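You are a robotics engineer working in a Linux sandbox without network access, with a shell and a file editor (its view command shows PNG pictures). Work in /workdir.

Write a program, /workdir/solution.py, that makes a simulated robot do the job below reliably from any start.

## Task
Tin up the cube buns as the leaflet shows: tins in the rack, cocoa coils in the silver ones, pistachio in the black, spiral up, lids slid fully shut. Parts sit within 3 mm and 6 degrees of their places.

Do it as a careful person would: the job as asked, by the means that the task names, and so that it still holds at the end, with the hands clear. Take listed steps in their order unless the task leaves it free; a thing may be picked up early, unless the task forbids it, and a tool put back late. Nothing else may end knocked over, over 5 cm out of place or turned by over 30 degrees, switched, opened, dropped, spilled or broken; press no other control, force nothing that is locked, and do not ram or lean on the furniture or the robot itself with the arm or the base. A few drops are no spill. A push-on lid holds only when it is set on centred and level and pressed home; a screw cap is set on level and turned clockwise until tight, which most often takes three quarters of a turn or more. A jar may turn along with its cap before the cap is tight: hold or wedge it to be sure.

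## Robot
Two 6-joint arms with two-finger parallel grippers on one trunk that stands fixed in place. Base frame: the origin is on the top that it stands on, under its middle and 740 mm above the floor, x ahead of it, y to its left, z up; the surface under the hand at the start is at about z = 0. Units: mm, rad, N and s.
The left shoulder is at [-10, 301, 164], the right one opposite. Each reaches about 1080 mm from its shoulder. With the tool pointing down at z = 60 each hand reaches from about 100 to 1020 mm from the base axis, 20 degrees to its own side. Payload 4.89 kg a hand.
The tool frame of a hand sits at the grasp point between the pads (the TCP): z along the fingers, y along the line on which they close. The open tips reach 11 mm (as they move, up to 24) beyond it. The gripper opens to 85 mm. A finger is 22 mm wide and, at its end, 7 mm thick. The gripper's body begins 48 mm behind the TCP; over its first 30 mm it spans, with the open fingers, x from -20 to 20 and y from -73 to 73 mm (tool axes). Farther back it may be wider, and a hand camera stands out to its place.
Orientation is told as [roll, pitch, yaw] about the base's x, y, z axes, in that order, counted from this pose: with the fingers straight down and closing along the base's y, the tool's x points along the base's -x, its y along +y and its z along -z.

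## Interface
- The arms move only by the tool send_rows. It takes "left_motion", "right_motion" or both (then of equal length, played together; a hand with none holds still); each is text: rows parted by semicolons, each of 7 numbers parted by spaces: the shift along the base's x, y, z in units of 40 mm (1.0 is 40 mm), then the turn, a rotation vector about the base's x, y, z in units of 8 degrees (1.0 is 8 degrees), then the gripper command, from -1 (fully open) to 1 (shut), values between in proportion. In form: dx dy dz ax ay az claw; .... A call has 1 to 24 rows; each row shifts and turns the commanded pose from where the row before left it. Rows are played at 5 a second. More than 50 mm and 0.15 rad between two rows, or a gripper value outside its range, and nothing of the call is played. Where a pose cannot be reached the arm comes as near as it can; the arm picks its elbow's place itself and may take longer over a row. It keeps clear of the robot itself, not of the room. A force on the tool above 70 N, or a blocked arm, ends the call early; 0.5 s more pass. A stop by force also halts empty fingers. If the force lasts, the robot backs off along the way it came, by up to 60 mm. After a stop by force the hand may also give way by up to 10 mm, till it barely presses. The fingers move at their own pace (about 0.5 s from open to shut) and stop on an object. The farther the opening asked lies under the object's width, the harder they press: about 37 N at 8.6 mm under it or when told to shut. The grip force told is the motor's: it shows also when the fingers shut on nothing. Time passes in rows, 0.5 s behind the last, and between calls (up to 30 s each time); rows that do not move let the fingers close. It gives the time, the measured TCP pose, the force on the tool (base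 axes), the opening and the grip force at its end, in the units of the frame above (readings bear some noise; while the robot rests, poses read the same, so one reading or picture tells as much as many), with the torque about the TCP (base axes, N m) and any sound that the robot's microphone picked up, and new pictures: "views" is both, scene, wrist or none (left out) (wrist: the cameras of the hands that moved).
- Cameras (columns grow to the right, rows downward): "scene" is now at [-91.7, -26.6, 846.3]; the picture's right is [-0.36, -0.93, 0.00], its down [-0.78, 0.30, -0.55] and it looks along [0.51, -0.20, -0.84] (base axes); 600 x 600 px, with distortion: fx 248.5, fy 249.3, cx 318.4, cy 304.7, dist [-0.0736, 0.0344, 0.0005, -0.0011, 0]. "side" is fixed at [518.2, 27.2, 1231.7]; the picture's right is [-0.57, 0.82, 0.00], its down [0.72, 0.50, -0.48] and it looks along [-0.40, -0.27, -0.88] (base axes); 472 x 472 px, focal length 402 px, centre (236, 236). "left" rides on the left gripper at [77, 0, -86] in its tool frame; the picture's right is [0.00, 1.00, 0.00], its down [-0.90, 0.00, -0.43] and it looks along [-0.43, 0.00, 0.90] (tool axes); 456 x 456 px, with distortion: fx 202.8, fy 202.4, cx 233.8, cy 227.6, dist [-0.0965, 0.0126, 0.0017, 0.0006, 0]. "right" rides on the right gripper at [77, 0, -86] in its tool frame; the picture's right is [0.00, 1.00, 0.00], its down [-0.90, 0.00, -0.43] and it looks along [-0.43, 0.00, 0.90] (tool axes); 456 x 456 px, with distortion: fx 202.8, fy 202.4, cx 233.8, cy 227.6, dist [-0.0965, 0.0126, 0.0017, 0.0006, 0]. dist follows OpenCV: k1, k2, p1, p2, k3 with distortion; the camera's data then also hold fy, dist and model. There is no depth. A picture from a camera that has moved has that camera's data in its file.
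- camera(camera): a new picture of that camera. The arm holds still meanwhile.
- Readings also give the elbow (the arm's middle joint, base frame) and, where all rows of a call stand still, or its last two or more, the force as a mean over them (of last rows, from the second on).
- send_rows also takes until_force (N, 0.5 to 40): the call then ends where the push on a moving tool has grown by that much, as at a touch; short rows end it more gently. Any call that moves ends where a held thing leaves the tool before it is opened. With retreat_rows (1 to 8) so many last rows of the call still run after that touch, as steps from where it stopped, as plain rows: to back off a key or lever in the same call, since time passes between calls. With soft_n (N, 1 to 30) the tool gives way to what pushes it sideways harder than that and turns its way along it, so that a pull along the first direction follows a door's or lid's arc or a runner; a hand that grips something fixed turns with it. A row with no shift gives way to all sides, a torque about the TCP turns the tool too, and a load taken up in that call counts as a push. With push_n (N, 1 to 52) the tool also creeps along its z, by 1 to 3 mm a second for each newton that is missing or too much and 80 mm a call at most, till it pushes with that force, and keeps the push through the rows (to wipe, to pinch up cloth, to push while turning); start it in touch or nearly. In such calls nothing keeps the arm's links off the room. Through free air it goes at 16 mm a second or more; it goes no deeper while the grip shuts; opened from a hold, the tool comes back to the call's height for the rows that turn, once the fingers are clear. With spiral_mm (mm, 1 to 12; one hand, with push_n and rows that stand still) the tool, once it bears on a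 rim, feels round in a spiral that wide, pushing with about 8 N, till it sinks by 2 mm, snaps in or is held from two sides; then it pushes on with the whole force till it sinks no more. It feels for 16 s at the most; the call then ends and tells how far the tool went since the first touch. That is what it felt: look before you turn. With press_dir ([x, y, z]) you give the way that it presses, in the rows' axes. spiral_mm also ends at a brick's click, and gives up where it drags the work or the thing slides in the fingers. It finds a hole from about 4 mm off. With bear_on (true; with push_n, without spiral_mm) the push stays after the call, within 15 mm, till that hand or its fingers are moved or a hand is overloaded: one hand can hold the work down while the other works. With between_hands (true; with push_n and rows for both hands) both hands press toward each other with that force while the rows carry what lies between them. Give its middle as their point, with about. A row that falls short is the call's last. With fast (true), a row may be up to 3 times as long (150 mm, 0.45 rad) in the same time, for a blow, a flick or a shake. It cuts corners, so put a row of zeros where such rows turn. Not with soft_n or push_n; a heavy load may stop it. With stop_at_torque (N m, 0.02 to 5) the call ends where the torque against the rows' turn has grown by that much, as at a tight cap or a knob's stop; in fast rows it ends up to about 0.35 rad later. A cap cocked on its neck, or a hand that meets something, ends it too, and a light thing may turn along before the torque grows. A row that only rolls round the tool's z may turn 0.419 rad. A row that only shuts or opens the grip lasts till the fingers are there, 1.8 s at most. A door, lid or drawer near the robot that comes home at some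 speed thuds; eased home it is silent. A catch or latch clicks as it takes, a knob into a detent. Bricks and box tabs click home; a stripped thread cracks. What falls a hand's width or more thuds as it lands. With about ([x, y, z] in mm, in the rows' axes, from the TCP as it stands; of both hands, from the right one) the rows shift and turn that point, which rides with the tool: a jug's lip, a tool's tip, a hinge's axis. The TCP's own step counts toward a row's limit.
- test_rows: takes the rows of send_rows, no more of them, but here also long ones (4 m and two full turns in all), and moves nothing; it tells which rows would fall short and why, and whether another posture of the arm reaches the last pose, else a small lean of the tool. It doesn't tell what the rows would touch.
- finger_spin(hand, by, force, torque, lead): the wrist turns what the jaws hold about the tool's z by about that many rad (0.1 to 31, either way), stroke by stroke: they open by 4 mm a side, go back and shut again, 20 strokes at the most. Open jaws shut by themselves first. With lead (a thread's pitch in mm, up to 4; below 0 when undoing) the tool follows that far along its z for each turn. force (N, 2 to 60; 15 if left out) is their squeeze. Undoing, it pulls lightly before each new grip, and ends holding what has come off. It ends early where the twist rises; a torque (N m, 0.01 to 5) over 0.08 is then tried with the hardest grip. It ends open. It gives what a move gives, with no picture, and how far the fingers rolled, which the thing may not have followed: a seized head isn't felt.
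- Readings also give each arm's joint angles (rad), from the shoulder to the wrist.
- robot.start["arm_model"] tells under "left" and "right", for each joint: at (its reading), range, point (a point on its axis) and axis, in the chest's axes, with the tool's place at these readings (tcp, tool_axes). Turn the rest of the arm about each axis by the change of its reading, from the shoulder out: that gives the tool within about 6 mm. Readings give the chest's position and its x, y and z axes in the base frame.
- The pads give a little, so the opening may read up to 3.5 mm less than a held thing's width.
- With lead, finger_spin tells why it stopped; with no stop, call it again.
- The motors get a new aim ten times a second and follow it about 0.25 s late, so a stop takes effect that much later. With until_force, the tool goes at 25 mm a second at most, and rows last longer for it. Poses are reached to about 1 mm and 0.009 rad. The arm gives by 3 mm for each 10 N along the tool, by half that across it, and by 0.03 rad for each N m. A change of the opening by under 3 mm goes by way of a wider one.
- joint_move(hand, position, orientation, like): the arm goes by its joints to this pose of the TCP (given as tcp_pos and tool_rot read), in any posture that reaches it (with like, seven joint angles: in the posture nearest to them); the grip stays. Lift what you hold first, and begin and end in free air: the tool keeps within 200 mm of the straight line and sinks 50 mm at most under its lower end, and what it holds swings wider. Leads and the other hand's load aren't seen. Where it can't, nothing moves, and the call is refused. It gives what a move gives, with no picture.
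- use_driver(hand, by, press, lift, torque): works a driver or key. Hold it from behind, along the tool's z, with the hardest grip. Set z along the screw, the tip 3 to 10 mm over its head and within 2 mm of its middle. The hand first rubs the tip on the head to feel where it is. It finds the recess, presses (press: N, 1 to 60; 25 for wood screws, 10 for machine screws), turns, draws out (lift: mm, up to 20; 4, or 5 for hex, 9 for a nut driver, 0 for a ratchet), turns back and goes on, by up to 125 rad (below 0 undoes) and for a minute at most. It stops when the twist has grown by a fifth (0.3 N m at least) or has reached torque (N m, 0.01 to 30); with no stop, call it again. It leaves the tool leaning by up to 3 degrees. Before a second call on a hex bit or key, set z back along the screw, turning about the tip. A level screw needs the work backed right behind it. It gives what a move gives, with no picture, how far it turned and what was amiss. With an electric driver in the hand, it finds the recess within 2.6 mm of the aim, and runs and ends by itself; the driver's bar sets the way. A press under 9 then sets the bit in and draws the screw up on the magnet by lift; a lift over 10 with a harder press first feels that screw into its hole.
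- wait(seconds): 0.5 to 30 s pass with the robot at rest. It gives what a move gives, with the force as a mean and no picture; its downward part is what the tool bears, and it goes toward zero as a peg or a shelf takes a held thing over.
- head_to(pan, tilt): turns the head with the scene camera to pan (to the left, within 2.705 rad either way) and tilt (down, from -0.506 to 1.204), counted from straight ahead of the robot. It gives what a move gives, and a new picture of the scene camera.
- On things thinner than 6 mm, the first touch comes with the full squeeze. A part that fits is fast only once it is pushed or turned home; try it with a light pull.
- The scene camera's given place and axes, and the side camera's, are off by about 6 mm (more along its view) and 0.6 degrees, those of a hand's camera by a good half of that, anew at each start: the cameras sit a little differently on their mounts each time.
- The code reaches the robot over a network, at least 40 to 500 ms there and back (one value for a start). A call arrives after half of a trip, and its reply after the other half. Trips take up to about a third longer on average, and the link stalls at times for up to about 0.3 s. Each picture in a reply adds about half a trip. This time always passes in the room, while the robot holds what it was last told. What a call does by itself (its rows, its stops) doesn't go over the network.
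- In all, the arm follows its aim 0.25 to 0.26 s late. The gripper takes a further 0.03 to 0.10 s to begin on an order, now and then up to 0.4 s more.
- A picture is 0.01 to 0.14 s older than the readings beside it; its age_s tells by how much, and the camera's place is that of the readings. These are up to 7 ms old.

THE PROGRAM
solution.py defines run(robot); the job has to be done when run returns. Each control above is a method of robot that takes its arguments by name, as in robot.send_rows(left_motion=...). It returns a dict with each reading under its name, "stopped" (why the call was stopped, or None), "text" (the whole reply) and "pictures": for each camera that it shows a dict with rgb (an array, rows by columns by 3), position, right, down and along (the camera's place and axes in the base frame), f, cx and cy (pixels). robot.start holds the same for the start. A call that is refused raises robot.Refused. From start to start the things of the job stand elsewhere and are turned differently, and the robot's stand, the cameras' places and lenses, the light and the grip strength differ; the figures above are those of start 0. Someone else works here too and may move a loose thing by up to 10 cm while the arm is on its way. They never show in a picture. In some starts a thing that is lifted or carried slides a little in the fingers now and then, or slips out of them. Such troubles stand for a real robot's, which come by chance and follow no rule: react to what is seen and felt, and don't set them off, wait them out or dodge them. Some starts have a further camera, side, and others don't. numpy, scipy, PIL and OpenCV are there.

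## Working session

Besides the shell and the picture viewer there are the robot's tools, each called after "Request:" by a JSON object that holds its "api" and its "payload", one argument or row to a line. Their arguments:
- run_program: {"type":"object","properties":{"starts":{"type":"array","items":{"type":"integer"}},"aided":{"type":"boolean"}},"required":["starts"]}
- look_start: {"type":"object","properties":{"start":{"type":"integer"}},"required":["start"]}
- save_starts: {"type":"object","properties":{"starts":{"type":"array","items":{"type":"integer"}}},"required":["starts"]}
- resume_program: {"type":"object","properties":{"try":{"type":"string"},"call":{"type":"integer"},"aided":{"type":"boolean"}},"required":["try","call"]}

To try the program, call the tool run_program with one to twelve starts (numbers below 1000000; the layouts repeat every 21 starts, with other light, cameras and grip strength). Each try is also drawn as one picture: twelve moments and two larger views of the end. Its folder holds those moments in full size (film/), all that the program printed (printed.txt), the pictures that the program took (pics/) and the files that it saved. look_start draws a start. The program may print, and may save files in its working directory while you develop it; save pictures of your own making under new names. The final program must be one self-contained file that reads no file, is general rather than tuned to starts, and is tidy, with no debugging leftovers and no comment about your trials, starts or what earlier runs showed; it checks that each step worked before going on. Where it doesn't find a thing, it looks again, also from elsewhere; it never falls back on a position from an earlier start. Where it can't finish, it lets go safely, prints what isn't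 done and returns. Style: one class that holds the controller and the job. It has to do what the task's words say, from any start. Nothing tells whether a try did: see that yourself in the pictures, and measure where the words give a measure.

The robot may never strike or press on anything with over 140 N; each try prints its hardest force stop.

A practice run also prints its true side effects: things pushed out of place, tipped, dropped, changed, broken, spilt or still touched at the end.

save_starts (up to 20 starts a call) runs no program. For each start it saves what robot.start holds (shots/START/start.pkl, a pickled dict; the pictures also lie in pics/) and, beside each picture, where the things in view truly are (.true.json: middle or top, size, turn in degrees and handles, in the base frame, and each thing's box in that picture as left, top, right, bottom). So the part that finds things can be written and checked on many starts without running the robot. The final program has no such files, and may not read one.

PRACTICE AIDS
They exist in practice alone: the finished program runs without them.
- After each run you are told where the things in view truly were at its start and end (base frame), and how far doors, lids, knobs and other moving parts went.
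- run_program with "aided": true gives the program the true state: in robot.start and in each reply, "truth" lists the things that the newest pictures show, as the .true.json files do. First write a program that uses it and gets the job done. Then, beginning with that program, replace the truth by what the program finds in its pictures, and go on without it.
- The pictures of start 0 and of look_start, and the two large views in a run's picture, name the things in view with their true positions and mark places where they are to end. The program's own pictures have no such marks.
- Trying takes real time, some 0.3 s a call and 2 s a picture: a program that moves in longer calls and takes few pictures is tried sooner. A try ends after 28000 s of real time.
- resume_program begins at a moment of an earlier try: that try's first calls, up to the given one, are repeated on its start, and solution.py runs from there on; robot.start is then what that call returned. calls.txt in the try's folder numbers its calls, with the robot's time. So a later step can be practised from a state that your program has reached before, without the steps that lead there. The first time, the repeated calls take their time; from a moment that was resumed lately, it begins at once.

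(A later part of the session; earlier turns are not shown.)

```bash
cd /workdir && ls && diff buns.py old/buns_v13.py && wc buns.py && ls -d */045* 2>/dev/null; cat lg.sh; cat solution.py | head -20
```

```text
__pycache__
a.txt
aided.py
b.txt
buns.py
cal.pkl
cal0.npy
cal0r.npy
chaos.py
check040.png
cubes.pkl
cubes2.pkl
cubes3.pkl
cubes4.pkl
dev.py
devlib.py
dims.py
e1.py
e10.py
e11.py
e12.py
e13.py
e2.py
e3.py
e4.py
e5.py
e6.py
e7.py
e8.py
e9.py
ed.py
exp.py
exp2.py
exp3.py
f1.png
f2.png
f3.png
f4.png
fin.py
finds.pkl
heldcoils.pkl
hyp0.pkl
hyp1.pkl
jams.pkl
job.py
lay1.png
lay2.png
layouts.py
lg.sh
lv.npy
mkjam.py
mkseek.py
mont.py
motion.py
off.py
old
p1.py
pics
res.py
runs
shots
show.py
sight.py
solution.py
sp.pkl
spiral_c.npy
spiral_p.npy
start0
t1.py
t10.py
t11.py
t12.py
t13.py
t14.py
t15.py
t16.py
t17.py
t18.py
t19.py
t2.py
t20.py
t21.py
t22.py
t23.py
t24.py
t25.py
t26.py
t27.py
t28.py
t29.py
t3.py
t30.py
t31.py
t32.py
t33.py
t34.py
t35.py
t36.py
t37.py
t38.py
t39.py
t4.py
t40.py
t41.py
t42.py
t43.py
t44.py
t45.py
t46.py
t47.py
t48.py
t49.py
t5.py
t50.py
t51.py
t52.py
t53.py
t54.py
t55.py
t56.py
t57.py
t58.py
t59.py
t6.py
t60.py
t61.py
t62.py
t63.py
t64.py
t65.py
t66.py
t67.py
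t68.py
t69.py
t7.py
t70.py
t71.py
t72.py
t73.py
t74.py
t75.py
t76.py
t77.py
t78.py
t79.py
t8.py
t80.py
t81.py
t9.py
tab.py
v.png
v2.png
v3.png
vis.py
wrap.py
 1519 10336 83150 buns.py
runs/045_start194
runs/045_start199
runs/045_start203
runs/045_start208
#!/bin/bash
# condensed log
grep -v "insert_tin'\] stopped in row 1\|\['nudge', 'shift'\]\|\['insert_lid', 'shift'\]" runs/$1/log.txt | sed -e 's/stopped in row [0-9]* ([a-z]* hand): //; s/the force on the tool changed/force/; s/np.float64//g; s/  */ /g; s/cpu [0-9.]*//; s/the commanded pose is now the measured one//' | cut -c1-${2:-200}
import sys; sys.path.insert(0,'/workdir')
from chaos import *
class TinsOnly(Chaos):
    def grasp(s,plan):
        return Dev.grasp(s,plan) if plan.part.sort==1 else super().grasp(plan)
    def open_slots(s,kind): return [k for k in super().open_slots(kind) if k%2==0]
    def step(s):
        if s.open_slots('tin') and s.searches['tin']<2 and s.n<130: return super().step()
        if hasattr(s,'done'): return False
        s.done=1
        for stage in range(8):
            lying=[c for c in s.parts('coil') if tilt(c.pose)>30]
            if stage==0:
                c=min(s.parts('coil'),key=lambda c:size(centre(c)[:2]-(250,0)))
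                plan=s.first_reachable(s.plans(c,s.grips(c),[(g,None,0,0) for g in s.table_goals(c,turned(x=90),3)],{}))
            elif not lying: s.log('ALL UPRIGHT',len(s.parts('coil'))); break
            elif s.done==1:
                c=lying[0]; a=s.rng.uniform(-60,60)
                plan=s.first_reachable(s.plans(c,[g for g in s.pinches(c) if g.width==27],[(at(yaw=a)@at(71,0,21.2,r-np.degrees(np.arctan2(c.pose[1,2],c.pose[0,2])))@at(*-centre(c))@c.pose,None,0,0) for r in (90,270)],{})); s.done=2
            else: plan=s.first_reachable(s.righting_plans(lying[0],True)) or s.first_reachable(s.righting_plans(lying[0],False))
```

```bash
cd /workdir && cp buns.py solution.py && for r in 194 199 203 208; do echo == $r; grep -n "STAGE\|ALL UPRIGHT" runs/045_start$r/log.txt | cut -c1-160; done; ./lg.sh 045_start203 140 | tail -30
```

```text
== 194
56:499 #104 STAGE 0 None
== 199
44:438 #74 STAGE 0 ('(236.8,165.5,0.0 y-0 t0)', '(338.2,-51.7,21.0 y150 t90)', 'right', 42, 30)
50:477 #80 STAGE 1 ('(342.3,-56.3,21.6 y150 t89)', '(67.4,26.1,20.9 y10 t89)', 'right', 27, 23)
58:530 #87 STAGE 2 ('(341.4,-57.5,22.3 y150 t89)', '(405.0,-291.5,5.4 y0 t15)', 'right', 42, 37)
64:575 #94 ALL UPRIGHT 4
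== 203
75:748 #135 STAGE 0 ('(306.5,34.0,9.0 y-0 t0)', '(248.2,143.3,21.0 y150 t90)', 'right', 42, 30)
81:795 #141 STAGE 1 ('(245.5,143.9,22.2 y149 t89)', '(60.5,-39.6,21.0 y-44 t89)', 'right', 27, 37)
89:856 #148 STAGE 2 ('(237.9,147.1,22.6 y148 t90)', '(367.2,265.2,5.4 y148 t15)', 'right', 42, 37)
95:899 #155 ALL UPRIGHT 4
== 208
54:483 #88 STAGE 0 ('(154.2,106.5,0.0 y-0 t0)', '(453.3,132.7,21.0 y-150 t90)', 'right', 42, 30)
60:531 #94 STAGE 1 ('(443.3,148.8,21.8 y43 t90)', '(67.1,26.8,21.2 y11 t90)', 'right', 27, 22)
62:544 #97 STAGE 2 ('(461.7,129.3,21.6 y43 t92)', '(445.6,141.0,5.4 y-17 t15)', 'right', 42, 39)
68:590 #104 ALL UPRIGHT 4
660 #117 NO PLAN tin
660 #117 SEEK tin [212.2 -91.2 12. ]
670 #121 discover tin ['(93.4,-75.6,0.0 y85 t0) s1 q0.98 l-2.1 '] 
670 #121 discover tin [] 
670 #121 discover tin [] 
711 #128 discover tin ['(66.1,273.3,0.0 y54 t0) s1 q1.00 l-2.5 '] 
748 #135 discover tin [] 
748 #135 truth [([221.0, -135.0, 31.0], 0), ([94.0, -75.0, 28.0], 0)]
748 #135 STAGE 0 ('(306.5,34.0,9.0 y-0 t0)', '(248.2,143.3,21.0 y150 t90)', 'right', 42, 30)
760 #137 inspect 1.05 1.01 (306.2,33.7,7.3 y0 t0) [-0.3 -0.3 -1.6] ERR[ 0.2 -0.3 -1. ] tilt0
783 #137 stop ['carry_out', 'put_down'] force [266.4 174.6 27.4] F [0. 0.1 0.4] w 42.6 []
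785 #137 SEEK coil [255. 155. 21.]
795 #141 discover coil ['(245.5,143.9,22.2 y149 t89) s0 q1.09 l-0.6 ERR[-0.5 -0.3 1.4] tilt90'] 
795 #141 truth [([162.0, 199.0, 14.0], 0), ([253.0, 156.0, 21.0], 90)]
795 #141 STAGE 1 ('(245.5,143.9,22.2 y149 t89)', '(60.5,-39.6,21.0 y-44 t89)', 'right', 27, 37)
803 #144 inspect 1.00 0.86 (245.1,144.2,22.3 y149 t92) [-0.3 0.3 0.1] ERR[-0.8 -0.1 0.7] tilt90
826 #144 stop ['carry_out', 'put_down'] force [ 57.7 -55.5 79.4] F [1.2 0.2 0.3] w 27.6 []
826 #144 BACK OUT holding True something is in the way
842 #144 stop ['back_out', 'put_down'] force [243.7 162.1 42. ] F [ 0.1 -0.5 0.8] w 27.6 []
846 #144 SEEK coil [243.5 163.2 91.1]
856 #148 discover coil ['(237.9,147.1,22.6 y148 t90) s0 q1.06 l-0.6 ERR[ 0.1 -0.3 1.6] tilt90'] 
856 #148 truth [([162.0, 199.0, 14.0], 0), ([245.0, 159.0, 21.0], 90)]
856 #148 STAGE 2 ('(237.9,147.1,22.6 y148 t90)', '(367.2,265.2,5.4 y148 t15)', 'right', 42, 37)
866 #151 inspect 1.00 0.92 (238.8,147.6,24.4 y150 t92) [0.9 0.5 1.8] ERR[0.7 0.4 3. ] tilt90
887 #151 stop ['carry_out', 'put_down'] force [364.1 259.6 31.4] F [0.3 0.2 1.3] w 41.8 []
890 #151 SEEK coil [369.1 268.1 18.5]
899 #155 discover coil ['(374.3,271.0,0.0 y0 t0) s0 q0.98 l-1.1 ERR[ 0.3 0. -0.3] tilt0'] 
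899 #155 truth [([374.0, 271.0, 14.0], 0)]
899 #155 ALL UPRIGHT 4
901 #155 END 
```

Request:
{"api": "run_program", "payload": {
  "starts": [231,232,233,234,235,236,237,238,239,240,241]
}}

```text
start 231: the program ran to its end; ended at 748 s after 599 calls; force stops 0; side effects: none; picture: runs/046_start231/film.png
truly, at the start (base frame, mm): tin rack middle [260.0, -34.0, 15.0], turned -89.0 degrees; cube tin middle [255.0, 247.0, 28.0], turned 37.0 degrees; cocoa dough coil middle [292.0, -258.0, 14.0], turned -11.0 degrees; sliding lid middle [115.0, -301.0, 13.0], turned -171.0 degrees; cube tin middle [139.0, 164.0, 28.0], turned 101.0 degrees; pistachio dough coil middle [440.0, -49.0, 14.0], turned -109.0 degrees; sliding lid middle [198.0, -641.0, 13.0], turned -59.0 degrees; cube tin middle [489.0, 193.0, 28.0], turned -101.0 degrees; cocoa dough coil middle [360.0, 122.0, 14.0], turned -55.0 degrees; sliding lid middle [342.0, -553.0, 13.0], turned -138.0 degrees; cube tin middle [94.0, -135.0, 28.0], turned 167.0 degrees; pistachio dough coil middle [467.0, 75.0, 14.0], turned -133.0 degrees; sliding lid middle [248.0, -395.0, 13.0], turned 153.0 degrees; leaflet middle [626.0, -123.0, 133.0], turned -88.0 degrees; pastry board middle [376.0, -150.0, 4.0], turned -90.0 degrees
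truly, at the end (base frame, mm): tin rack middle [256.0, -33.0, 15.0], turned -90.0 degrees; cube tin middle [266.0, 99.0, 31.0], turned 90.0 degrees; cocoa dough coil middle [265.0, 100.0, 21.0], turned -10.0 degrees; sliding lid middle [266.0, -165.0, 67.0], turned -91.0 degrees; cube tin middle [266.0, 11.0, 31.0], turned 90.0 degrees; pistachio dough coil middle [265.0, 10.0, 21.0], turned -81.0 degrees; sliding lid middle [266.0, -76.0, 67.0], turned -90.0 degrees; cube tin middle [265.0, -77.0, 31.0], turned -90.0 degrees; cocoa dough coil middle [265.0, -77.0, 21.0], turned 2.0 degrees; sliding lid middle [267.0, 99.0, 67.0], turned -90.0 degrees; cube tin middle [265.0, -165.0, 31.0], turned -91.0 degrees; pistachio dough coil middle [265.0, -165.0, 21.0], turned -110.0 degrees; sliding lid middle [266.0, 10.0, 67.0], turned -90.0 degrees; pastry board middle [376.0, -150.0, 4.0], turned -90.0 degrees; leaflet middle [626.0, -123.0, 133.0], turned -88.0 degrees
Trouble with a coil: the fingers did not close on the part
Trouble with a lid: the part has slipped
Trouble with a lid: the lid does not slide on
All four buns are tinned up.

start 232: the program ran to its end; ended at 559 s after 523 calls; force stops 0; side effects: none; picture: runs/046_start232/film.png
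truly, at the start (base frame, mm): tin rack middle [252.0, 50.0, 15.0], turned -90.0 degrees; cube tin middle [131.0, 154.0, 28.0], turned 92.0 degrees; cocoa dough coil middle [375.0, -58.0, 22.0], turned 90.0 degrees; sliding lid middle [128.0, -60.0, 13.0], turned 123.0 degrees; cube tin middle [286.0, 429.0, 28.0], turned 168.0 degrees; pistachio dough coil middle [461.0, -14.0, 14.0], turned 81.0 degrees; sliding lid middle [272.0, -328.0, 13.0], turned -64.0 degrees; cube tin middle [394.0, 263.0, 28.0], turned 161.0 degrees; cocoa dough coil middle [431.0, 119.0, 18.0], turned -77.0 degrees; sliding lid middle [141.0, -235.0, 13.0], turned 45.0 degrees; cube tin middle [425.0, 360.0, 28.0], turned -31.0 degrees; pistachio dough coil middle [394.0, 10.0, 22.0], turned 7.0 degrees; sliding lid middle [473.0, -284.0, 13.0], turned -113.0 degrees; leaflet middle [614.0, 49.0, 133.0], turned -93.0 degrees; pastry board middle [375.0, -23.0, 4.0], turned -90.0 degrees
truly, at the end (base frame, mm): tin rack middle [252.0, 50.0, 15.0], turned -90.0 degrees; cube tin middle [262.0, 7.0, 31.0], turned 90.0 degrees; cocoa dough coil middle [261.0, 6.0, 21.0], turned 97.0 degrees; sliding lid middle [263.0, -82.0, 67.0], turned -90.0 degrees; cube tin middle [262.0, -83.0, 31.0], turned -90.0 degrees; pistachio dough coil middle [262.0, 94.0, 21.0], turned 135.0 degrees; sliding lid middle [263.0, 94.0, 67.0], turned -90.0 degrees; cube tin middle [262.0, 183.0, 31.0], turned -90.0 degrees; cocoa dough coil middle [262.0, 182.0, 21.0], turned -33.0 degrees; sliding lid middle [263.0, 7.0, 67.0], turned -90.0 degrees; cube tin middle [262.0, 94.0, 31.0], turned 90.0 degrees; pistachio dough coil middle [262.0, -83.0, 21.0], turned 36.0 degrees; sliding lid middle [263.0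, 182.0, 67.0], turned -90.0 degrees; pastry board middle [375.0, -23.0, 4.0], turned -90.0 degrees; leaflet middle [614.0, 49.0, 133.0], turned -93.0 degrees
Trouble with a coil: the held thing left the tool
All four buns are tinned up.

start 233: the program ran to its end; ended at 718 s after 552 calls; force stops 0; side effects: none; picture: runs/046_start233/film.png
truly, at the start (base frame, mm): tin rack middle [254.0, -161.0, 15.0], turned -91.0 degrees; cube tin middle [267.0, 114.0, 28.0], turned -98.0 degrees; cocoa dough coil middle [90.0, -52.0, 14.0], turned 50.0 degrees; sliding lid middle [87.0, -286.0, 13.0], turned 118.0 degrees; cube tin middle [133.0, 235.0, 28.0], turned 120.0 degrees; pistachio dough coil middle [442.0, -123.0, 19.0], turned -54.0 degrees; sliding lid middle [270.0, -556.0, 13.0], turned -84.0 degrees; cube tin middle [502.0, 159.0, 28.0], turned -161.0 degrees; cocoa dough coil middle [414.0, -32.0, 22.0], turned 46.0 degrees; sliding lid middle [383.0, -497.0, 13.0], turned -147.0 degrees; cube tin middle [383.0, 71.0, 28.0], turned -138.0 degrees; pistachio dough coil middle [50.0, 109.0, 14.0], turned 126.0 degrees; sliding lid middle [185.0, -435.0, 13.0], turned -112.0 degrees; leaflet middle [599.0, -174.0, 133.0], turned -95.0 degrees; pastry board middle [393.0, -146.0, 4.0], turned -84.0 degrees
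truly, at the end (base frame, mm): tin rack middle [255.0, -161.0, 15.0], turned -91.0 degrees; cube tin middle [267.0, -29.0, 31.0], turned -91.0 degrees; sliding lid middle [265.0, -204.0, 67.0], turned -91.0 degrees; cube tin middle [262.0, -293.0, 31.0], turned -91.0 degrees; pistachio dough coil middle [264.0, -118.0, 21.0], turned -23.0 degrees; sliding lid middle [266.0, -118.0, 67.0], turned -91.0 degrees; cube tin middle [264.0, -205.0, 31.0], turned -91.0 degrees; cocoa dough coil middle [266.0, -29.0, 21.0], turned 70.0 degrees; sliding lid middle [268.0, -29.0, 67.0], turned -91.0 degrees; cube tin middle [265.0, -117.0, 31.0], turned 89.0 degrees; sliding lid middle [263.0, -293.0, 67.0], turned -91.0 degrees; pastry board middle [393.0, -145.0, 4.0], turned -84.0 degrees; leaflet middle [599.0, -174.0, 133.0], turned -95.0 degrees
Trouble with a tin: the fingers did not close on the part
Trouble with a lid: the part has slipped
All four buns are tinned up.

start 234: the program ran to its end; ended at 640 s after 634 calls; force stops 0; side effects: none; picture: runs/046_start234/film.png
truly, at the start (base frame, mm): tin rack middle [259.0, 67.0, 15.0], turned -89.0 degrees; cube tin middle [115.0, 266.0, 28.0], turned 53.0 degrees; cocoa dough coil middle [131.0, 45.0, 14.0], turned -117.0 degrees; sliding lid middle [109.0, -49.0, 13.0], turned -175.0 degrees; cube tin middle [292.0, 438.0, 28.0], turned -46.0 degrees; pistachio dough coil middle [411.0, 158.0, 22.0], turned -156.0 degrees; sliding lid middle [198.0, -209.0, 13.0], turned -4.0 degrees; cube tin middle [466.0, 373.0, 28.0], turned -35.0 degrees; cocoa dough coil middle [116.0, 124.0, 14.0], turned -158.0 degrees; sliding lid middle [479.0, -260.0, 13.0], turned -77.0 degrees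; cube tin middle [349.0, 320.0, 28.0], turned -121.0 degrees; pistachio dough coil middle [398.0, 35.0, 22.0], turned -173.0 degrees; sliding lid middle [340.0, -222.0, 13.0], turned 80.0 degrees; leaflet middle [585.0, 54.0, 133.0], turned -80.0 degrees; pastry board middle [376.0, 50.0, 4.0], turned -90.0 degrees
truly, at the end (base frame, mm): tin rack middle [262.0, 68.0, 15.0], turned -89.0 degrees; cube tin middle [268.0, 199.0, 31.0], turned 91.0 degrees; sliding lid middle [269.0, 198.0, 67.0], turned -89.0 degrees; cube tin middle [275.0, -65.0, 31.0], turned -89.0 degrees; pistachio dough coil middle [270.0, 112.0, 21.0], turned 177.0 degrees; sliding lid middle [272.0, 112.0, 67.0], turned -89.0 degrees; cube tin middle [272.0, 25.0, 31.0], turned -89.0 degrees; cocoa dough coil middle [272.0, 26.0, 21.0], turned -162.0 degrees; sliding lid middle [275.0, -65.0, 67.0], turned -89.0 degrees; cube tin middle [270.0, 112.0, 31.0], turned -89.0 degrees; pistachio dough coil middle [274.0, -65.0, 21.0], turned 161.0 degrees; sliding lid middle [273.0, 25.0, 67.0], turned -89.0 degrees; docker handle middle [264.0, 576.0, 12.0], turned -87.0 degrees; pastry board middle [376.0, 50.0, 4.0], turned -90.0 degrees; drying board middle [406.0, 565.0, 10.0], turned -90.0 degrees; docker frame middle [406.0, 572.0, 24.0], turned 180.0 degrees
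Trouble with a tin: the held thing left the tool
Trouble with a coil: the fingers did not close on the part
Trouble with a lid: the held thing left the tool
Trouble with a lid: the held thing left the tool
All four buns are tinned up.

start 235: the program ran to its end; ended at 717 s after 511 calls; force stops 0; side effects: none; picture: runs/046_start235/film.png
truly, at the start (base frame, mm): tin rack middle [252.0, -50.0, 15.0], turned -90.0 degrees; cube tin middle [261.0, 196.0, 28.0], turned -82.0 degrees; cocoa dough coil middle [349.0, -166.0, 22.0], turned -68.0 degrees; sliding lid middle [70.0, -152.0, 13.0], turned 158.0 degrees; cube tin middle [170.0, 313.0, 28.0], turned -105.0 degrees; pistachio dough coil middle [426.0, 65.0, 22.0], turned -15.0 degrees; sliding lid middle [235.0, -362.0, 13.0], turned -45.0 degrees; cube tin middle [306.0, 324.0, 28.0], turned 3.0 degrees; cocoa dough coil middle [167.0, 222.0, 14.0], turned -76.0 degrees; sliding lid middle [386.0, -530.0, 13.0], turned 5.0 degrees; cube tin middle [427.0, 231.0, 28.0], turned -78.0 degrees; pistachio dough coil middle [116.0, -22.0, 14.0], turned -113.0 degrees; sliding lid middle [386.0, -270.0, 13.0], turned 161.0 degrees; pastry board middle [389.0, -37.0, 4.0], turned -94.0 degrees; leaflet middle [620.0, -140.0, 133.0], turned -89.0 degrees; brownie pack middle [146.0, -785.0, 9.0], turned -4.0 degrees
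truly, at the end (base frame, mm): tin rack middle [252.0, -50.0, 15.0], turned -90.0 degrees; cube tin middle [262.0, 81.0, 31.0], turned -90.0 degrees; cocoa dough coil middle [262.0, 81.0, 21.0], turned -8.0 degrees; sliding lid middle [263.0, -94.0, 67.0], turned -90.0 degrees; cube tin middle [263.0, -181.0, 31.0], turned -90.0 degrees; pistachio dough coil middle [261.0, -5.0, 21.0], turned 16.0 degrees; sliding lid middle [262.0, 81.0, 67.0], turned -90.0 degrees; cube tin middle [262.0, -93.0, 31.0], turned 90.0 degrees; cocoa dough coil middle [262.0, -93.0, 21.0], turned -78.0 degrees; sliding lid middle [264.0, -180.0, 67.0], turned -90.0 degrees; cube tin middle [262.0, -5.0, 31.0], turned -90.0 degrees; pistachio dough coil middle [262.0, -181.0, 21.0], turned 58.0 degrees; sliding lid middle [263.0, -5.0, 67.0], turned -90.0 degrees; pastry board middle [389.0, -37.0, 4.0], turned -94.0 degrees; leaflet middle [620.0, -140.0, 133.0], turned -89.0 degrees; drying board middle [406.0, 465.0, 10.0], turned -90.0 degrees
Trouble with a lid: the fingers did not close on the part
All four buns are tinned up.

start 236: the program ran to its end; ended at 904 s after 842 calls; force stops 0; side effects: none; picture: runs/046_start236/film.png
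truly, at the start (base frame, mm): tin rack middle [252.0, -50.0, 15.0], turned -90.0 degrees; cube tin middle [245.0, 206.0, 28.0], turned -75.0 degrees; cocoa dough coil middle [154.0, -88.0, 14.0], turned 162.0 degrees; sliding lid middle [256.0, -340.0, 13.0], turned -92.0 degrees; cube tin middle [242.0, 315.0, 28.0], turned -95.0 degrees; pistachio dough coil middle [428.0, -197.0, 19.0], turned 145.0 degrees; sliding lid middle [44.0, -284.0, 13.0], turned -158.0 degrees; cube tin middle [73.0, 268.0, 28.0], turned 20.0 degrees; cocoa dough coil middle [78.0, -165.0, 14.0], turned 41.0 degrees; sliding lid middle [423.0, -402.0, 13.0], turned -4.0 degrees; cube tin middle [347.0, 187.0, 28.0], turned 176.0 degrees; pistachio dough coil middle [395.0, 31.0, 22.0], turned -55.0 degrees; sliding lid middle [360.0, -302.0, 13.0], turned -71.0 degrees; pastry board middle [405.0, -39.0, 4.0], turned -84.0 degrees; leaflet middle [588.0, 56.0, 133.0], turned -87.0 degrees
truly, at the end (base frame, mm): tin rack middle [252.0, -50.0, 15.0], turned -90.0 degrees; cube tin middle [262.0, 82.0, 31.0], turned -90.0 degrees; cocoa dough coil middle [261.0, 82.0, 21.0], turned -170.0 degrees; sliding lid middle [263.0, -7.0, 67.0], turned -90.0 degrees; cube tin middle [262.0, -7.0, 31.0], turned 90.0 degrees; pistachio dough coil middle [263.0, -181.0, 21.0], turned 119.0 degrees; sliding lid middle [263.0, -182.0, 67.0], turned -90.0 degrees; cube tin middle [262.0, -94.0, 31.0], turned 90.0 degrees; cocoa dough coil middle [261.0, -95.0, 21.0], turned 80.0 degrees; sliding lid middle [263.0, -93.0, 67.0], turned -90.0 degrees; cube tin middle [262.0, -181.0, 31.0], turned -90.0 degrees; pistachio dough coil middle [263.0, -6.0, 21.0], turned -19.0 degrees; sliding lid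 middle [263.0, 82.0, 67.0], turned -90.0 degrees; pastry board middle [405.0, -39.0, 4.0], turned -84.0 degrees
Trouble with a tin: the part has slipped
Trouble with a tin: the held thing left the tool
Trouble with a coil: the held thing left the tool
Trouble with a coil: the held thing left the tool
Trouble with a coil: left hand out of reach, approached as far as the arm can
All four buns are tinned up.

start 237: the program ran to its end; ended at 811 s after 590 calls; force stops 0; side effects: none; picture: runs/046_start237/film.png
truly, at the start (base frame, mm): tin rack middle [248.0, -154.0, 15.0], turned -89.0 degrees; cube tin middle [225.0, 108.0, 28.0], turned 65.0 degrees; cocoa dough coil middle [194.0, -496.0, 14.0], turned -74.0 degrees; sliding lid middle [300.0, -414.0, 13.0], turned 121.0 degrees; cube tin middle [92.0, 240.0, 28.0], turned 167.0 degrees; sliding lid middle [223.0, -621.0, 13.0], turned -35.0 degrees; cube tin middle [422.0, 68.0, 28.0], turned 8.0 degrees; cocoa dough coil middle [440.0, -235.0, 22.0], turned 165.0 degrees; sliding lid middle [343.0, -576.0, 13.0], turned -149.0 degrees; cube tin middle [417.0, 205.0, 28.0], turned -53.0 degrees; pistachio dough coil middle [464.0, -309.0, 22.0], turned 30.0 degrees; sliding lid middle [408.0, -458.0, 13.0], turned -125.0 degrees; leaflet middle [630.0, -192.0, 133.0], turned -89.0 degrees; pastry board middle [415.0, -196.0, 4.0], turned -73.0 degrees; brownie pack middle [146.0, -885.0, 9.0], turned -4.0 degrees
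truly, at the end (base frame, mm): tin rack middle [249.0, -154.0, 15.0], turned -89.0 degrees; cube tin middle [257.0, -23.0, 31.0], turned 91.0 degrees; cocoa dough coil middle [257.0, -199.0, 21.0], turned 55.0 degrees; sliding lid middle [260.0, -199.0, 67.0], turned -89.0 degrees; cube tin middle [260.0, -286.0, 31.0], turned -89.0 degrees; pistachio dough coil middle [259.0, -287.0, 21.0], turned -153.0 degrees; sliding lid middle [261.0, -285.0, 67.0], turned -89.0 degrees; cube tin middle [259.0, -199.0, 31.0], turned 91.0 degrees; cocoa dough coil middle [255.0, -23.0, 21.0], turned -68.0 degrees; sliding lid middle [258.0, -22.0, 67.0], turned -89.0 degrees; cube tin middle [258.0, -110.0, 31.0], turned -89.0 degrees; pistachio dough coil middle [257.0, -109.0, 21.0], turned 44.0 degrees; sliding lid middle [259.0, -110.0, 67.0], turned -89.0 degrees; pastry board middle [415.0, -196.0, 4.0], turned -73.0 degrees; leaflet middle [630.0, -192.0, 133.0], turned -89.0 degrees
Trouble with a coil: the part has slipped
Trouble with a coil: the fingers did not close on the part
All four buns are tinned up.

start 238: the program ran to its end; ended at 610 s after 491 calls; force stops 0; side effects: none; picture: runs/046_start238/film.png
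truly, at the start (base frame, mm): tin rack middle [252.0, 50.0, 15.0], turned -90.0 degrees; cube tin middle [92.0, 287.0, 28.0], turned 50.0 degrees; cocoa dough coil middle [438.0, -148.0, 14.0], turned -147.0 degrees; sliding lid middle [129.0, -200.0, 13.0], turned 140.0 degrees; cube tin middle [361.0, 410.0, 28.0], turned -42.0 degrees; pistachio dough coil middle [444.0, 106.0, 14.0], turned -28.0 degrees; sliding lid middle [172.0, -335.0, 13.0], turned -160.0 degrees; cube tin middle [190.0, 396.0, 28.0], turned -30.0 degrees; cocoa dough coil middle [344.0, -51.0, 22.0], turned 37.0 degrees; sliding lid middle [468.0, -392.0, 13.0], turned -122.0 degrees; cube tin middle [448.0, 282.0, 28.0], turned 176.0 degrees; pistachio dough coil middle [143.0, -83.0, 14.0], turned -130.0 degrees; sliding lid middle [289.0, -232.0, 13.0], turned 131.0 degrees; pastry board middle [376.0, 50.0, 4.0], turned -90.0 degrees; leaflet middle [610.0, 63.0, 133.0], turned -86.0 degrees
truly, at the end (base frame, mm): tin rack middle [253.0, 50.0, 15.0], turned -90.0 degrees; cube tin middle [263.0, 6.0, 31.0], turned 90.0 degrees; cocoa dough coil middle [263.0, 182.0, 21.0], turned -116.0 degrees; sliding lid middle [264.0, 5.0, 67.0], turned -90.0 degrees; cube tin middle [263.0, -83.0, 31.0], turned -90.0 degrees; pistachio dough coil middle [263.0, 93.0, 21.0], turned 3.0 degrees; sliding lid middle [264.0, -83.0, 67.0], turned -90.0 degrees; cube tin middle [263.0, 182.0, 31.0], turned -90.0 degrees; cocoa dough coil middle [263.0, 5.0, 21.0], turned 92.0 degrees; sliding lid middle [264.0, 94.0, 67.0], turned -90.0 degrees; cube tin middle [263.0, 93.0, 31.0], turned -90.0 degrees; pistachio dough coil middle [264.0, -84.0, 21.0], turned -158.0 degrees; sliding lid middle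 [264.0, 182.0, 67.0], turned -90.0 degrees; pastry board middle [376.0, 50.0, 4.0], turned -90.0 degrees; leaflet middle [610.0, 63.0, 133.0], turned -86.0 degrees
All four buns are tinned up.

start 239: the program ran to its end; ended at 610 s after 508 calls; force stops 0; side effects: none; picture: runs/046_start239/film.png
truly, at the start (base frame, mm): tin rack middle [231.0, -373.0, 15.0], turned -85.0 degrees; cube tin middle [91.0, -229.0, 28.0], turned 9.0 degrees; cocoa dough coil middle [344.0, -104.0, 14.0], turned -132.0 degrees; sliding lid middle [145.0, -643.0, 13.0], turned 128.0 degrees; cube tin middle [120.0, 47.0, 28.0], turned -46.0 degrees; pistachio dough coil middle [420.0, -554.0, 14.0], turned 107.0 degrees; sliding lid middle [468.0, -660.0, 13.0], turned -103.0 degrees; cube tin middle [463.0, 10.0, 28.0], turned -119.0 degrees; cocoa dough coil middle [357.0, -284.0, 22.0], turned -47.0 degrees; sliding lid middle [350.0, -718.0, 13.0], turned 150.0 degrees; cube tin middle [200.0, -90.0, 28.0], turned 59.0 degrees; pistachio dough coil middle [426.0, -433.0, 19.0], turned 72.0 degrees; sliding lid middle [332.0, -610.0, 13.0], turned -176.0 degrees; brownie pack middle [146.0, -1085.0, 9.0], turned -4.0 degrees; drying board middle [406.0, 165.0, 10.0], turned -90.0 degrees; docker frame middle [406.0, 172.0, 24.0], turned -180.0 degrees
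truly, at the end (base frame, mm): tin rack middle [231.0, -373.0, 15.0], turned -86.0 degrees; cube tin middle [245.0, -417.0, 31.0], turned -86.0 degrees; cocoa dough coil middle [231.0, -239.0, 21.0], turned -99.0 degrees; sliding lid middle [239.0, -327.0, 67.0], turned -86.0 degrees; cube tin middle [238.0, -328.0, 31.0], turned 94.0 degrees; pistachio dough coil middle [238.0, -328.0, 21.0], turned -103.0 degrees; sliding lid middle [246.0, -417.0, 67.0], turned -86.0 degrees; cube tin middle [231.0, -240.0, 31.0], turned -86.0 degrees; cocoa dough coil middle [244.0, -417.0, 21.0], turned -43.0 degrees; sliding lid middle [232.0, -240.0, 67.0], turned -86.0 degrees; cube tin middle [251.0, -504.0, 31.0], turned -86.0 degrees; pistachio dough coil middle [251.0, -503.0, 21.0], turned -36.0 degrees; sliding lid middle [252.0, -504.0, 67.0], turned -86.0 degrees; pastry board middle [384.0, -333.0, 4.0], turned -94.0 degrees; leaflet middle [580.0, -280.0, 133.0], turned -89.0 degrees
All four buns are tinned up.

start 240: the program ran to its end; ended at 1510 s after 957 calls; force stops 0; side effects: none; picture: runs/046_start240/film.png
truly, at the start (base frame, mm): tin rack middle [270.0, 14.0, 15.0], turned -90.0 degrees; cube tin middle [251.0, 328.0, 28.0], turned -25.0 degrees; cocoa dough coil middle [392.0, 128.0, 22.0], turned 134.0 degrees; sliding lid middle [200.0, -249.0, 13.0], turned 176.0 degrees; cube tin middle [140.0, 238.0, 28.0], turned 173.0 degrees; pistachio dough coil middle [104.0, 71.0, 14.0], turned -20.0 degrees; sliding lid middle [246.0, -350.0, 13.0], turned -118.0 degrees; cube tin middle [357.0, 404.0, 28.0], turned 12.0 degrees; cocoa dough coil middle [534.0, 403.0, 14.0], turned -101.0 degrees; sliding lid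 middle [408.0, -340.0, 13.0], turned 143.0 degrees; cube tin middle [423.0, 306.0, 28.0], turned 66.0 degrees; pistachio dough coil middle [90.0, -35.0, 14.0], turned 42.0 degrees; sliding lid middle [414.0, -148.0, 13.0], turned -43.0 degrees; leaflet middle [608.0, 139.0, 133.0], turned -87.0 degrees; pastry board middle [396.0, 77.0, 4.0], turned -90.0 degrees; brownie pack middle [146.0, -685.0, 9.0], turned -4.0 degrees
truly, at the end (base frame, mm): tin rack middle [271.0, 14.0, 15.0], turned -90.0 degrees; cube tin middle [281.0, -29.0, 31.0], turned 90.0 degrees; cocoa dough coil middle [280.0, -28.0, 21.0], turned 113.0 degrees; sliding lid middle [282.0, -29.0, 67.0], turned -90.0 degrees; cube tin middle [282.0, -118.0, 31.0], turned -90.0 degrees; pistachio dough coil middle [282.0, -117.0, 21.0], turned 43.0 degrees; sliding lid middle [246.0, -350.0, 13.0], turned -118.0 degrees; cube tin middle [395.0, 239.0, 34.0], turned 48.0 degrees; cocoa dough coil middle [534.0, 403.0, 14.0], turned -101.0 degrees; sliding lid middle [282.0, 57.0, 67.0], turned -90.0 degrees; cube tin middle [281.0, 58.0, 31.0], turned 90.0 degrees; sliding lid middle [283.0, -118.0, 67.0], turned -90.0 degrees; pastry board middle [396.0, 77.0, 4.0], turned -90.0 degrees; leaflet middle [608.0, 139.0, 133.0], turned -87.0 degrees
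Trouble with a tin: the held thing left the tool
Trouble with a tin: the held thing left the tool
Trouble with a tin: something is in the way
Trouble with a lid: the held thing left the tool
Not in place: tin 1, coil 1, lid 1

start 241: the program ran to its end; ended at 740 s after 603 calls; force stops 0; side effects: none; picture: runs/046_start241/film.png
truly, at the start (base frame, mm): tin rack middle [129.0, 8.0, 15.0], turned -88.0 degrees; cube tin middle [386.0, 369.0, 28.0], turned 93.0 degrees; cocoa dough coil middle [409.0, 183.0, 22.0], turned 142.0 degrees; sliding lid middle [263.0, -107.0, 13.0], turned 113.0 degrees; cube tin middle [217.0, 249.0, 28.0], turned 166.0 degrees; pistachio dough coil middle [415.0, -114.0, 14.0], turned 137.0 degrees; sliding lid middle [174.0, -332.0, 13.0], turned 109.0 degrees; cube tin middle [406.0, 468.0, 28.0], turned -164.0 degrees; cocoa dough coil middle [455.0, 84.0, 22.0], turned 129.0 degrees; sliding lid middle [317.0, -220.0, 13.0], turned 165.0 degrees; cube tin middle [216.0, 338.0, 28.0], turned -98.0 degrees; pistachio dough coil middle [237.0, 166.0, 14.0], turned -6.0 degrees; sliding lid middle [260.0, 53.0, 13.0], turned 37.0 degrees; leaflet middle [609.0, 62.0, 133.0], turned -90.0 degrees; pastry board middle [416.0, 151.0, 4.0], turned -84.0 degrees; brownie pack middle [146.0, -635.0, 9.0], turned -4.0 degrees
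truly, at the end (base frame, mm): tin rack middle [131.0, 9.0, 15.0], turned -88.0 degrees; cube tin middle [136.0, 140.0, 31.0], turned 92.0 degrees; cocoa dough coil middle [136.0, 139.0, 21.0], turned 138.0 degrees; sliding lid middle [137.0, 140.0, 67.0], turned -88.0 degrees; cube tin middle [145.0, -123.0, 31.0], turned -88.0 degrees; pistachio dough coil middle [145.0, -123.0, 21.0], turned 161.0 degrees; sliding lid middle [143.0, -35.0, 67.0], turned -88.0 degrees; cube tin middle [142.0, -35.0, 31.0], turned -88.0 degrees; cocoa dough coil middle [141.0, -36.0, 21.0], turned -134.0 degrees; sliding lid middle [140.0, 52.0, 67.0], turned -88.0 degrees; cube tin middle [139.0, 53.0, 31.0], turned -88.0 degrees; pistachio dough coil middle [139.0, 53.0, 21.0], turned 34.0 degrees; sliding lid middle [146.0, -122.0, 67.0], turned -88.0 degrees; pastry board middle [416.0, 151.0, 4.0], turned -84.0 degrees
Trouble with a lid: the fingers did not close on the part
All four buns are tinned up.
```

View /workdir/runs/046_start240/film.png

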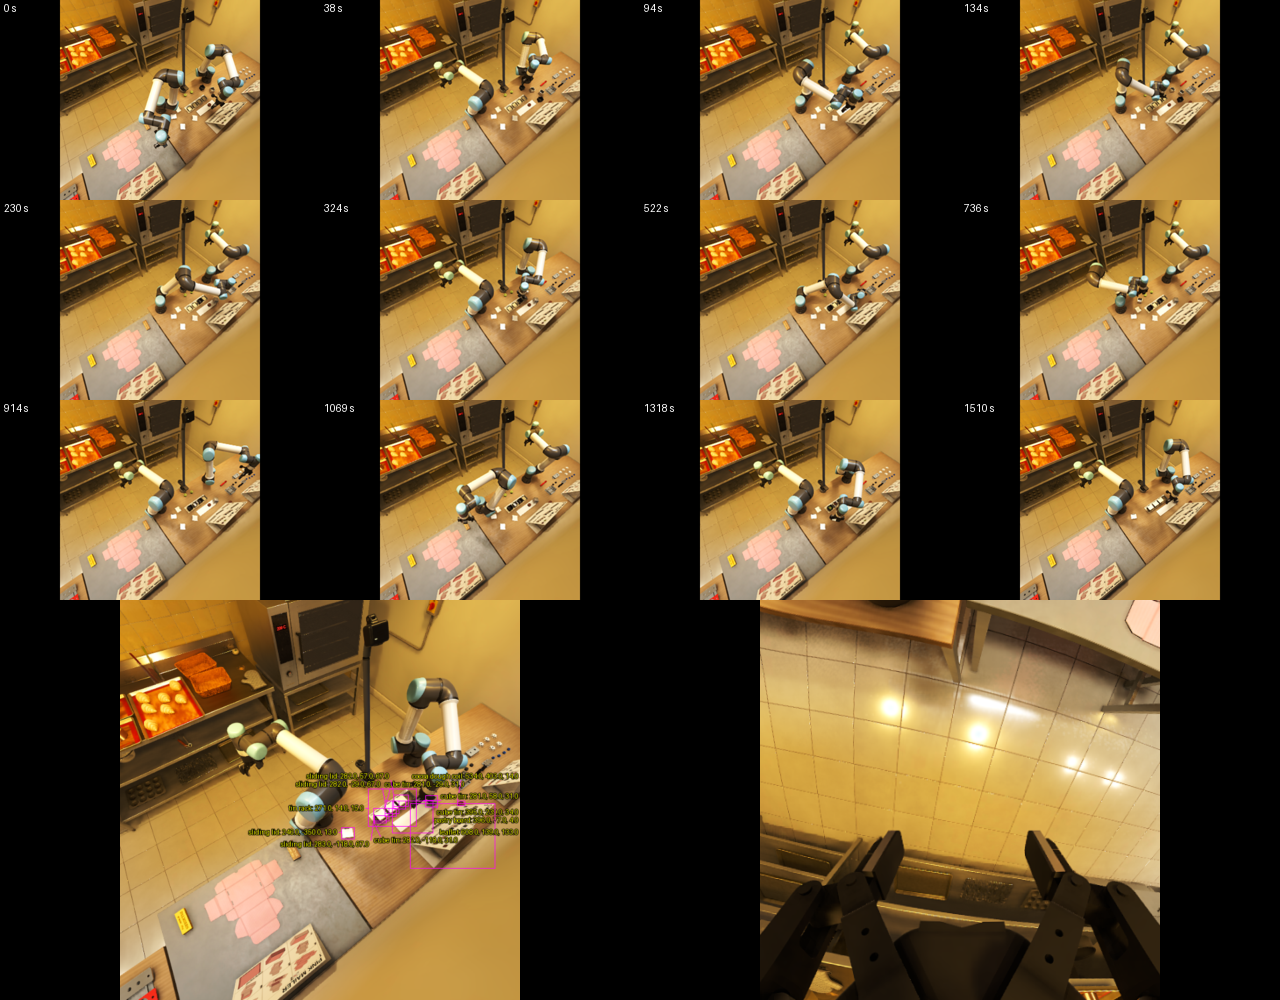

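```bash
cd /workdir && ls runs/046_start240 && ls runs/046_start240/pics | wc -l && cut -c1-170 runs/046_start240/calls.txt | head -60
```

```text
calls.txt
film
film.png
pics
printed.txt
solution.py
466
1 0.2 s test_rows
2 1.5 s send_rows
3 1.9 s test_rows
4 3.0 s send_rows
5 5.2 s send_rows
6 9.7 s send_rows
7 10.1 s test_rows
8 14.6 s send_rows
9 15.0 s camera
10 15.5 s test_rows
11 17.4 s send_rows
12 17.8 s camera
13 18.3 s test_rows
14 20.6 s send_rows
15 20.9 s camera
16 21.5 s test_rows
17 23.9 s send_rows
18 24.3 s camera
19 24.8 s test_rows
20 27.2 s send_rows
21 27.6 s camera
22 28.1 s test_rows
23 30.2 s send_rows
24 30.6 s camera
25 31.1 s test_rows
26 33.1 s send_rows
27 33.5 s camera
28 34.1 s test_rows
29 36.1 s send_rows
30 36.5 s camera
31 38.3 s test_rows
32 40.4 s send_rows
33 40.8 s camera
34 41.3 s test_rows
35 43.2 s send_rows
36 43.5 s camera
37 44.1 s test_rows
38 47.6 s send_rows
39 47.9 s camera
40 48.5 s test_rows
41 54.2 s send_rows
42 55.2 s send_rows
43 55.6 s camera
44 56.1 s test_rows
45 60.8 s send_rows
46 61.1 s camera
47 61.6 s test_rows
48 65.3 s send_rows
49 65.6 s camera
50 69.0 s send_rows
51 74.7 s send_rows
52 76.2 s send_rows
53 81.2 s send_rows
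54 81.6 s test_rows
55 84.0 s send_rows
56 84.4 s camera
57 85.0 s test_rows
58 87.0 s send_rows
59 87.4 s camera
60 87.9 s test_rows
```

```bash
cd /workdir && grep -n "^def \|^class \|^    def " buns.py | cut -c1-110
```

```text
16:def at(x=0.0, y=0.0, z=0.0, yaw=0.0):
21:def turned(x=0.0, y=0.0, z=0.0):
27:def at_height(pose, z):
31:def apply(pose, points):
35:def inverse(pose):
39:def size(vectors):
43:def wrap(angle, period=360.0):
47:def split(pose):
56:def tilt(pose):
60:def change(start, end):
65:def about(point, turn):
69:def corners(*boxes):
73:def ring(z, *quadrant, x=0.0, y=0.0):
79:def pieces(step, *lines):
89:def walls(inner, outer, low, high, x=0.0, y=0.0):
95:def drum(radius, height):
193:def edges(kind, pose, eye):
210:def grounded(kind, pose):
215:def centre(thing):
219:def tumbled_tin(thing):
223:def tip_reach(gap):
227:def finger_boxes(gap):
236:def hand_points(gap):
245:class Baker:
248:    def __init__(self, robot):
276:    def tool(self, hand):
281:    def width(self):
284:    def bearing(self, hand, pose):
290:    def roll(self, hand, pose):
293:    def posed(self, place, lean=(0, 0, 0), roll=0.0):
297:    def rows(self, path, step, turn):
305:    def follow(self, *path, gap=None, step=48.0, rest=0, **guard):
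325:    def go(self, *path, **how):
330:    def shift(self, x=0.0, y=0.0, z=0.0, **how):
333:    def settle(self, *path, within=0.8):
343:    def ascent(self, pose, height):
349:    def rise(self, height):
363:    def track(self, start, end):
373:    def drawn_in(self, pose):
378:    def route(self, goal, height):
398:    def travel(self, goal, height=0.0, **how):
407:    def possible(self, poses):
414:    def reachable(self, goal, height=0.0):
423:    def swung(self, angle):
426:    def use(self, hand):
441:    def frame(self, picture):
446:    def look(self):
461:    def camera(self, view):
464:    def eye(self, view):
467:    def pixels(self, view, points):
475:    def sample(self, picture, pixels):
479:    def unhidden(self, eye, points, pose, boxes):
487:    def shows(self, view, points, thing):
500:    def visible(self, thing, view):
507:    def shown(self, thing, views):
510:    def contrasts(self, view, middle, half, reach, by_hue):
530:    def fit(self, group, views, play, reach=3.0, axes=at(), mount_play=FIXED):
566:    def fit_best(self, part, guesses, views, play, doubt, **how):
574:    def fit_roughly(self, group, views, reach):
581:    def spiral(self, pose, view, span=6):
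598:    def spirals(self, coil, pose, views):
605:    def orient(self, coil, views):
616:    def tell_apart(self, part, views):
626:    def locate(self, part, views):
646:    def believable(self, part):
650:    def tint(self, part, views):
658:    def level_edges(self, views, z, low, shape):
677:    def candidates(self, kind, rests, views, low, high, count):
708:    def parts(self, kind):
711:    def filling(self, kind, slot):
714:    def forget(self, part):
717:    def room(self, points, skip=()):
725:    def vacant(self, kind, pose):
730:    def nearest(self, views, point, count=6):
733:    def look_from(self, poses, height=0.0, count=None):
744:    def look_round(self, point, height, offsets, count):
755:    def look_at_side(self, part, *sides):
763:    def survey(self, hand, shift=0.0):
768:    def find_leaflets(self, views):
780:    def assembly(self):
783:    def move_rack(self, pose):
788:    def find_rack(self, views):
802:    def follow_rack(self, views, within=0.0):
813:    def look_at_rack(self, count=None):
816:    def regain_rack(self):
826:    def map_table(self, views):
840:    def illusory(self, part, views):
862:    def discover(self, kind, views, low, high, rests, guesses=()):
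890:    def overlap(self, part, other):
893:    def rests(self, kind, *heights, ways=RESTS):
896:    def rack_guesses(self, kind, point):
907:    def seek(self, kind, point, *guesses):
930:    def explore(self):
950:    def grips(self, part):
969:    def strain(self, hand, pose, gap, skip, least=0.0):
990:    def seat(self, kind, slot):
996:    def off_centre(self, slot):
1001:    def plans(self, part, grips, goals, known):
1018:    def direct_plans(self, part, known):
1024:    def table_goals(self, part, pose, count):
1031:    def relay_plans(self, part, known):
1039:    def pinches(self, part):
1053:    def righting_plans(self, part, turning):
1068:    def pouring_plans(self, slot):
1083:    def on_rack(self, part):
1086:    def high(self, plan):
1093:    def first_reachable(self, plans):
1110:    def open_slots(self, kind):
1116:    def choose(self, kind):
1135:    def inspect(self, plan):
1155:    def runner(self, lid):
1164:    def holding(self, plan):
1168:    def grasp(self, plan):
1187:    def check_hold(self, plan):
1215:    def aim_at(self, plan, y=0.0, z=0.0, x=0.0):
1219:    def release(self, plan, rise=50):
1223:    def put_down(self, plan, place):
1232:    def hover(self, plan, pose):
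1236:    def insert_tin(self, plan):
1249:    def insert_coil(self, plan):
1269:    def lopsidedness(self, plan):
1278:    def lay_lid(self, plan):
1284:    def level_lid(self, plan, z):
1297:    def slide_lid(self, plan, z):
1308:    def insert_lid(self, plan):
1325:    def verify(self, part, slot):
1344:    def content(self, tin, views):
1359:    def bed(self, slot):
1383:    def nudge(self, coil, tin, off):
1403:    def pour(self, plan):
1413:    def carry_out(self, plan):
1441:    def back_out(self, plan):
1457:    def attempt(self, plan):
1474:    def step(self):
1497:    def work(self):
1518:def run(robot):
```

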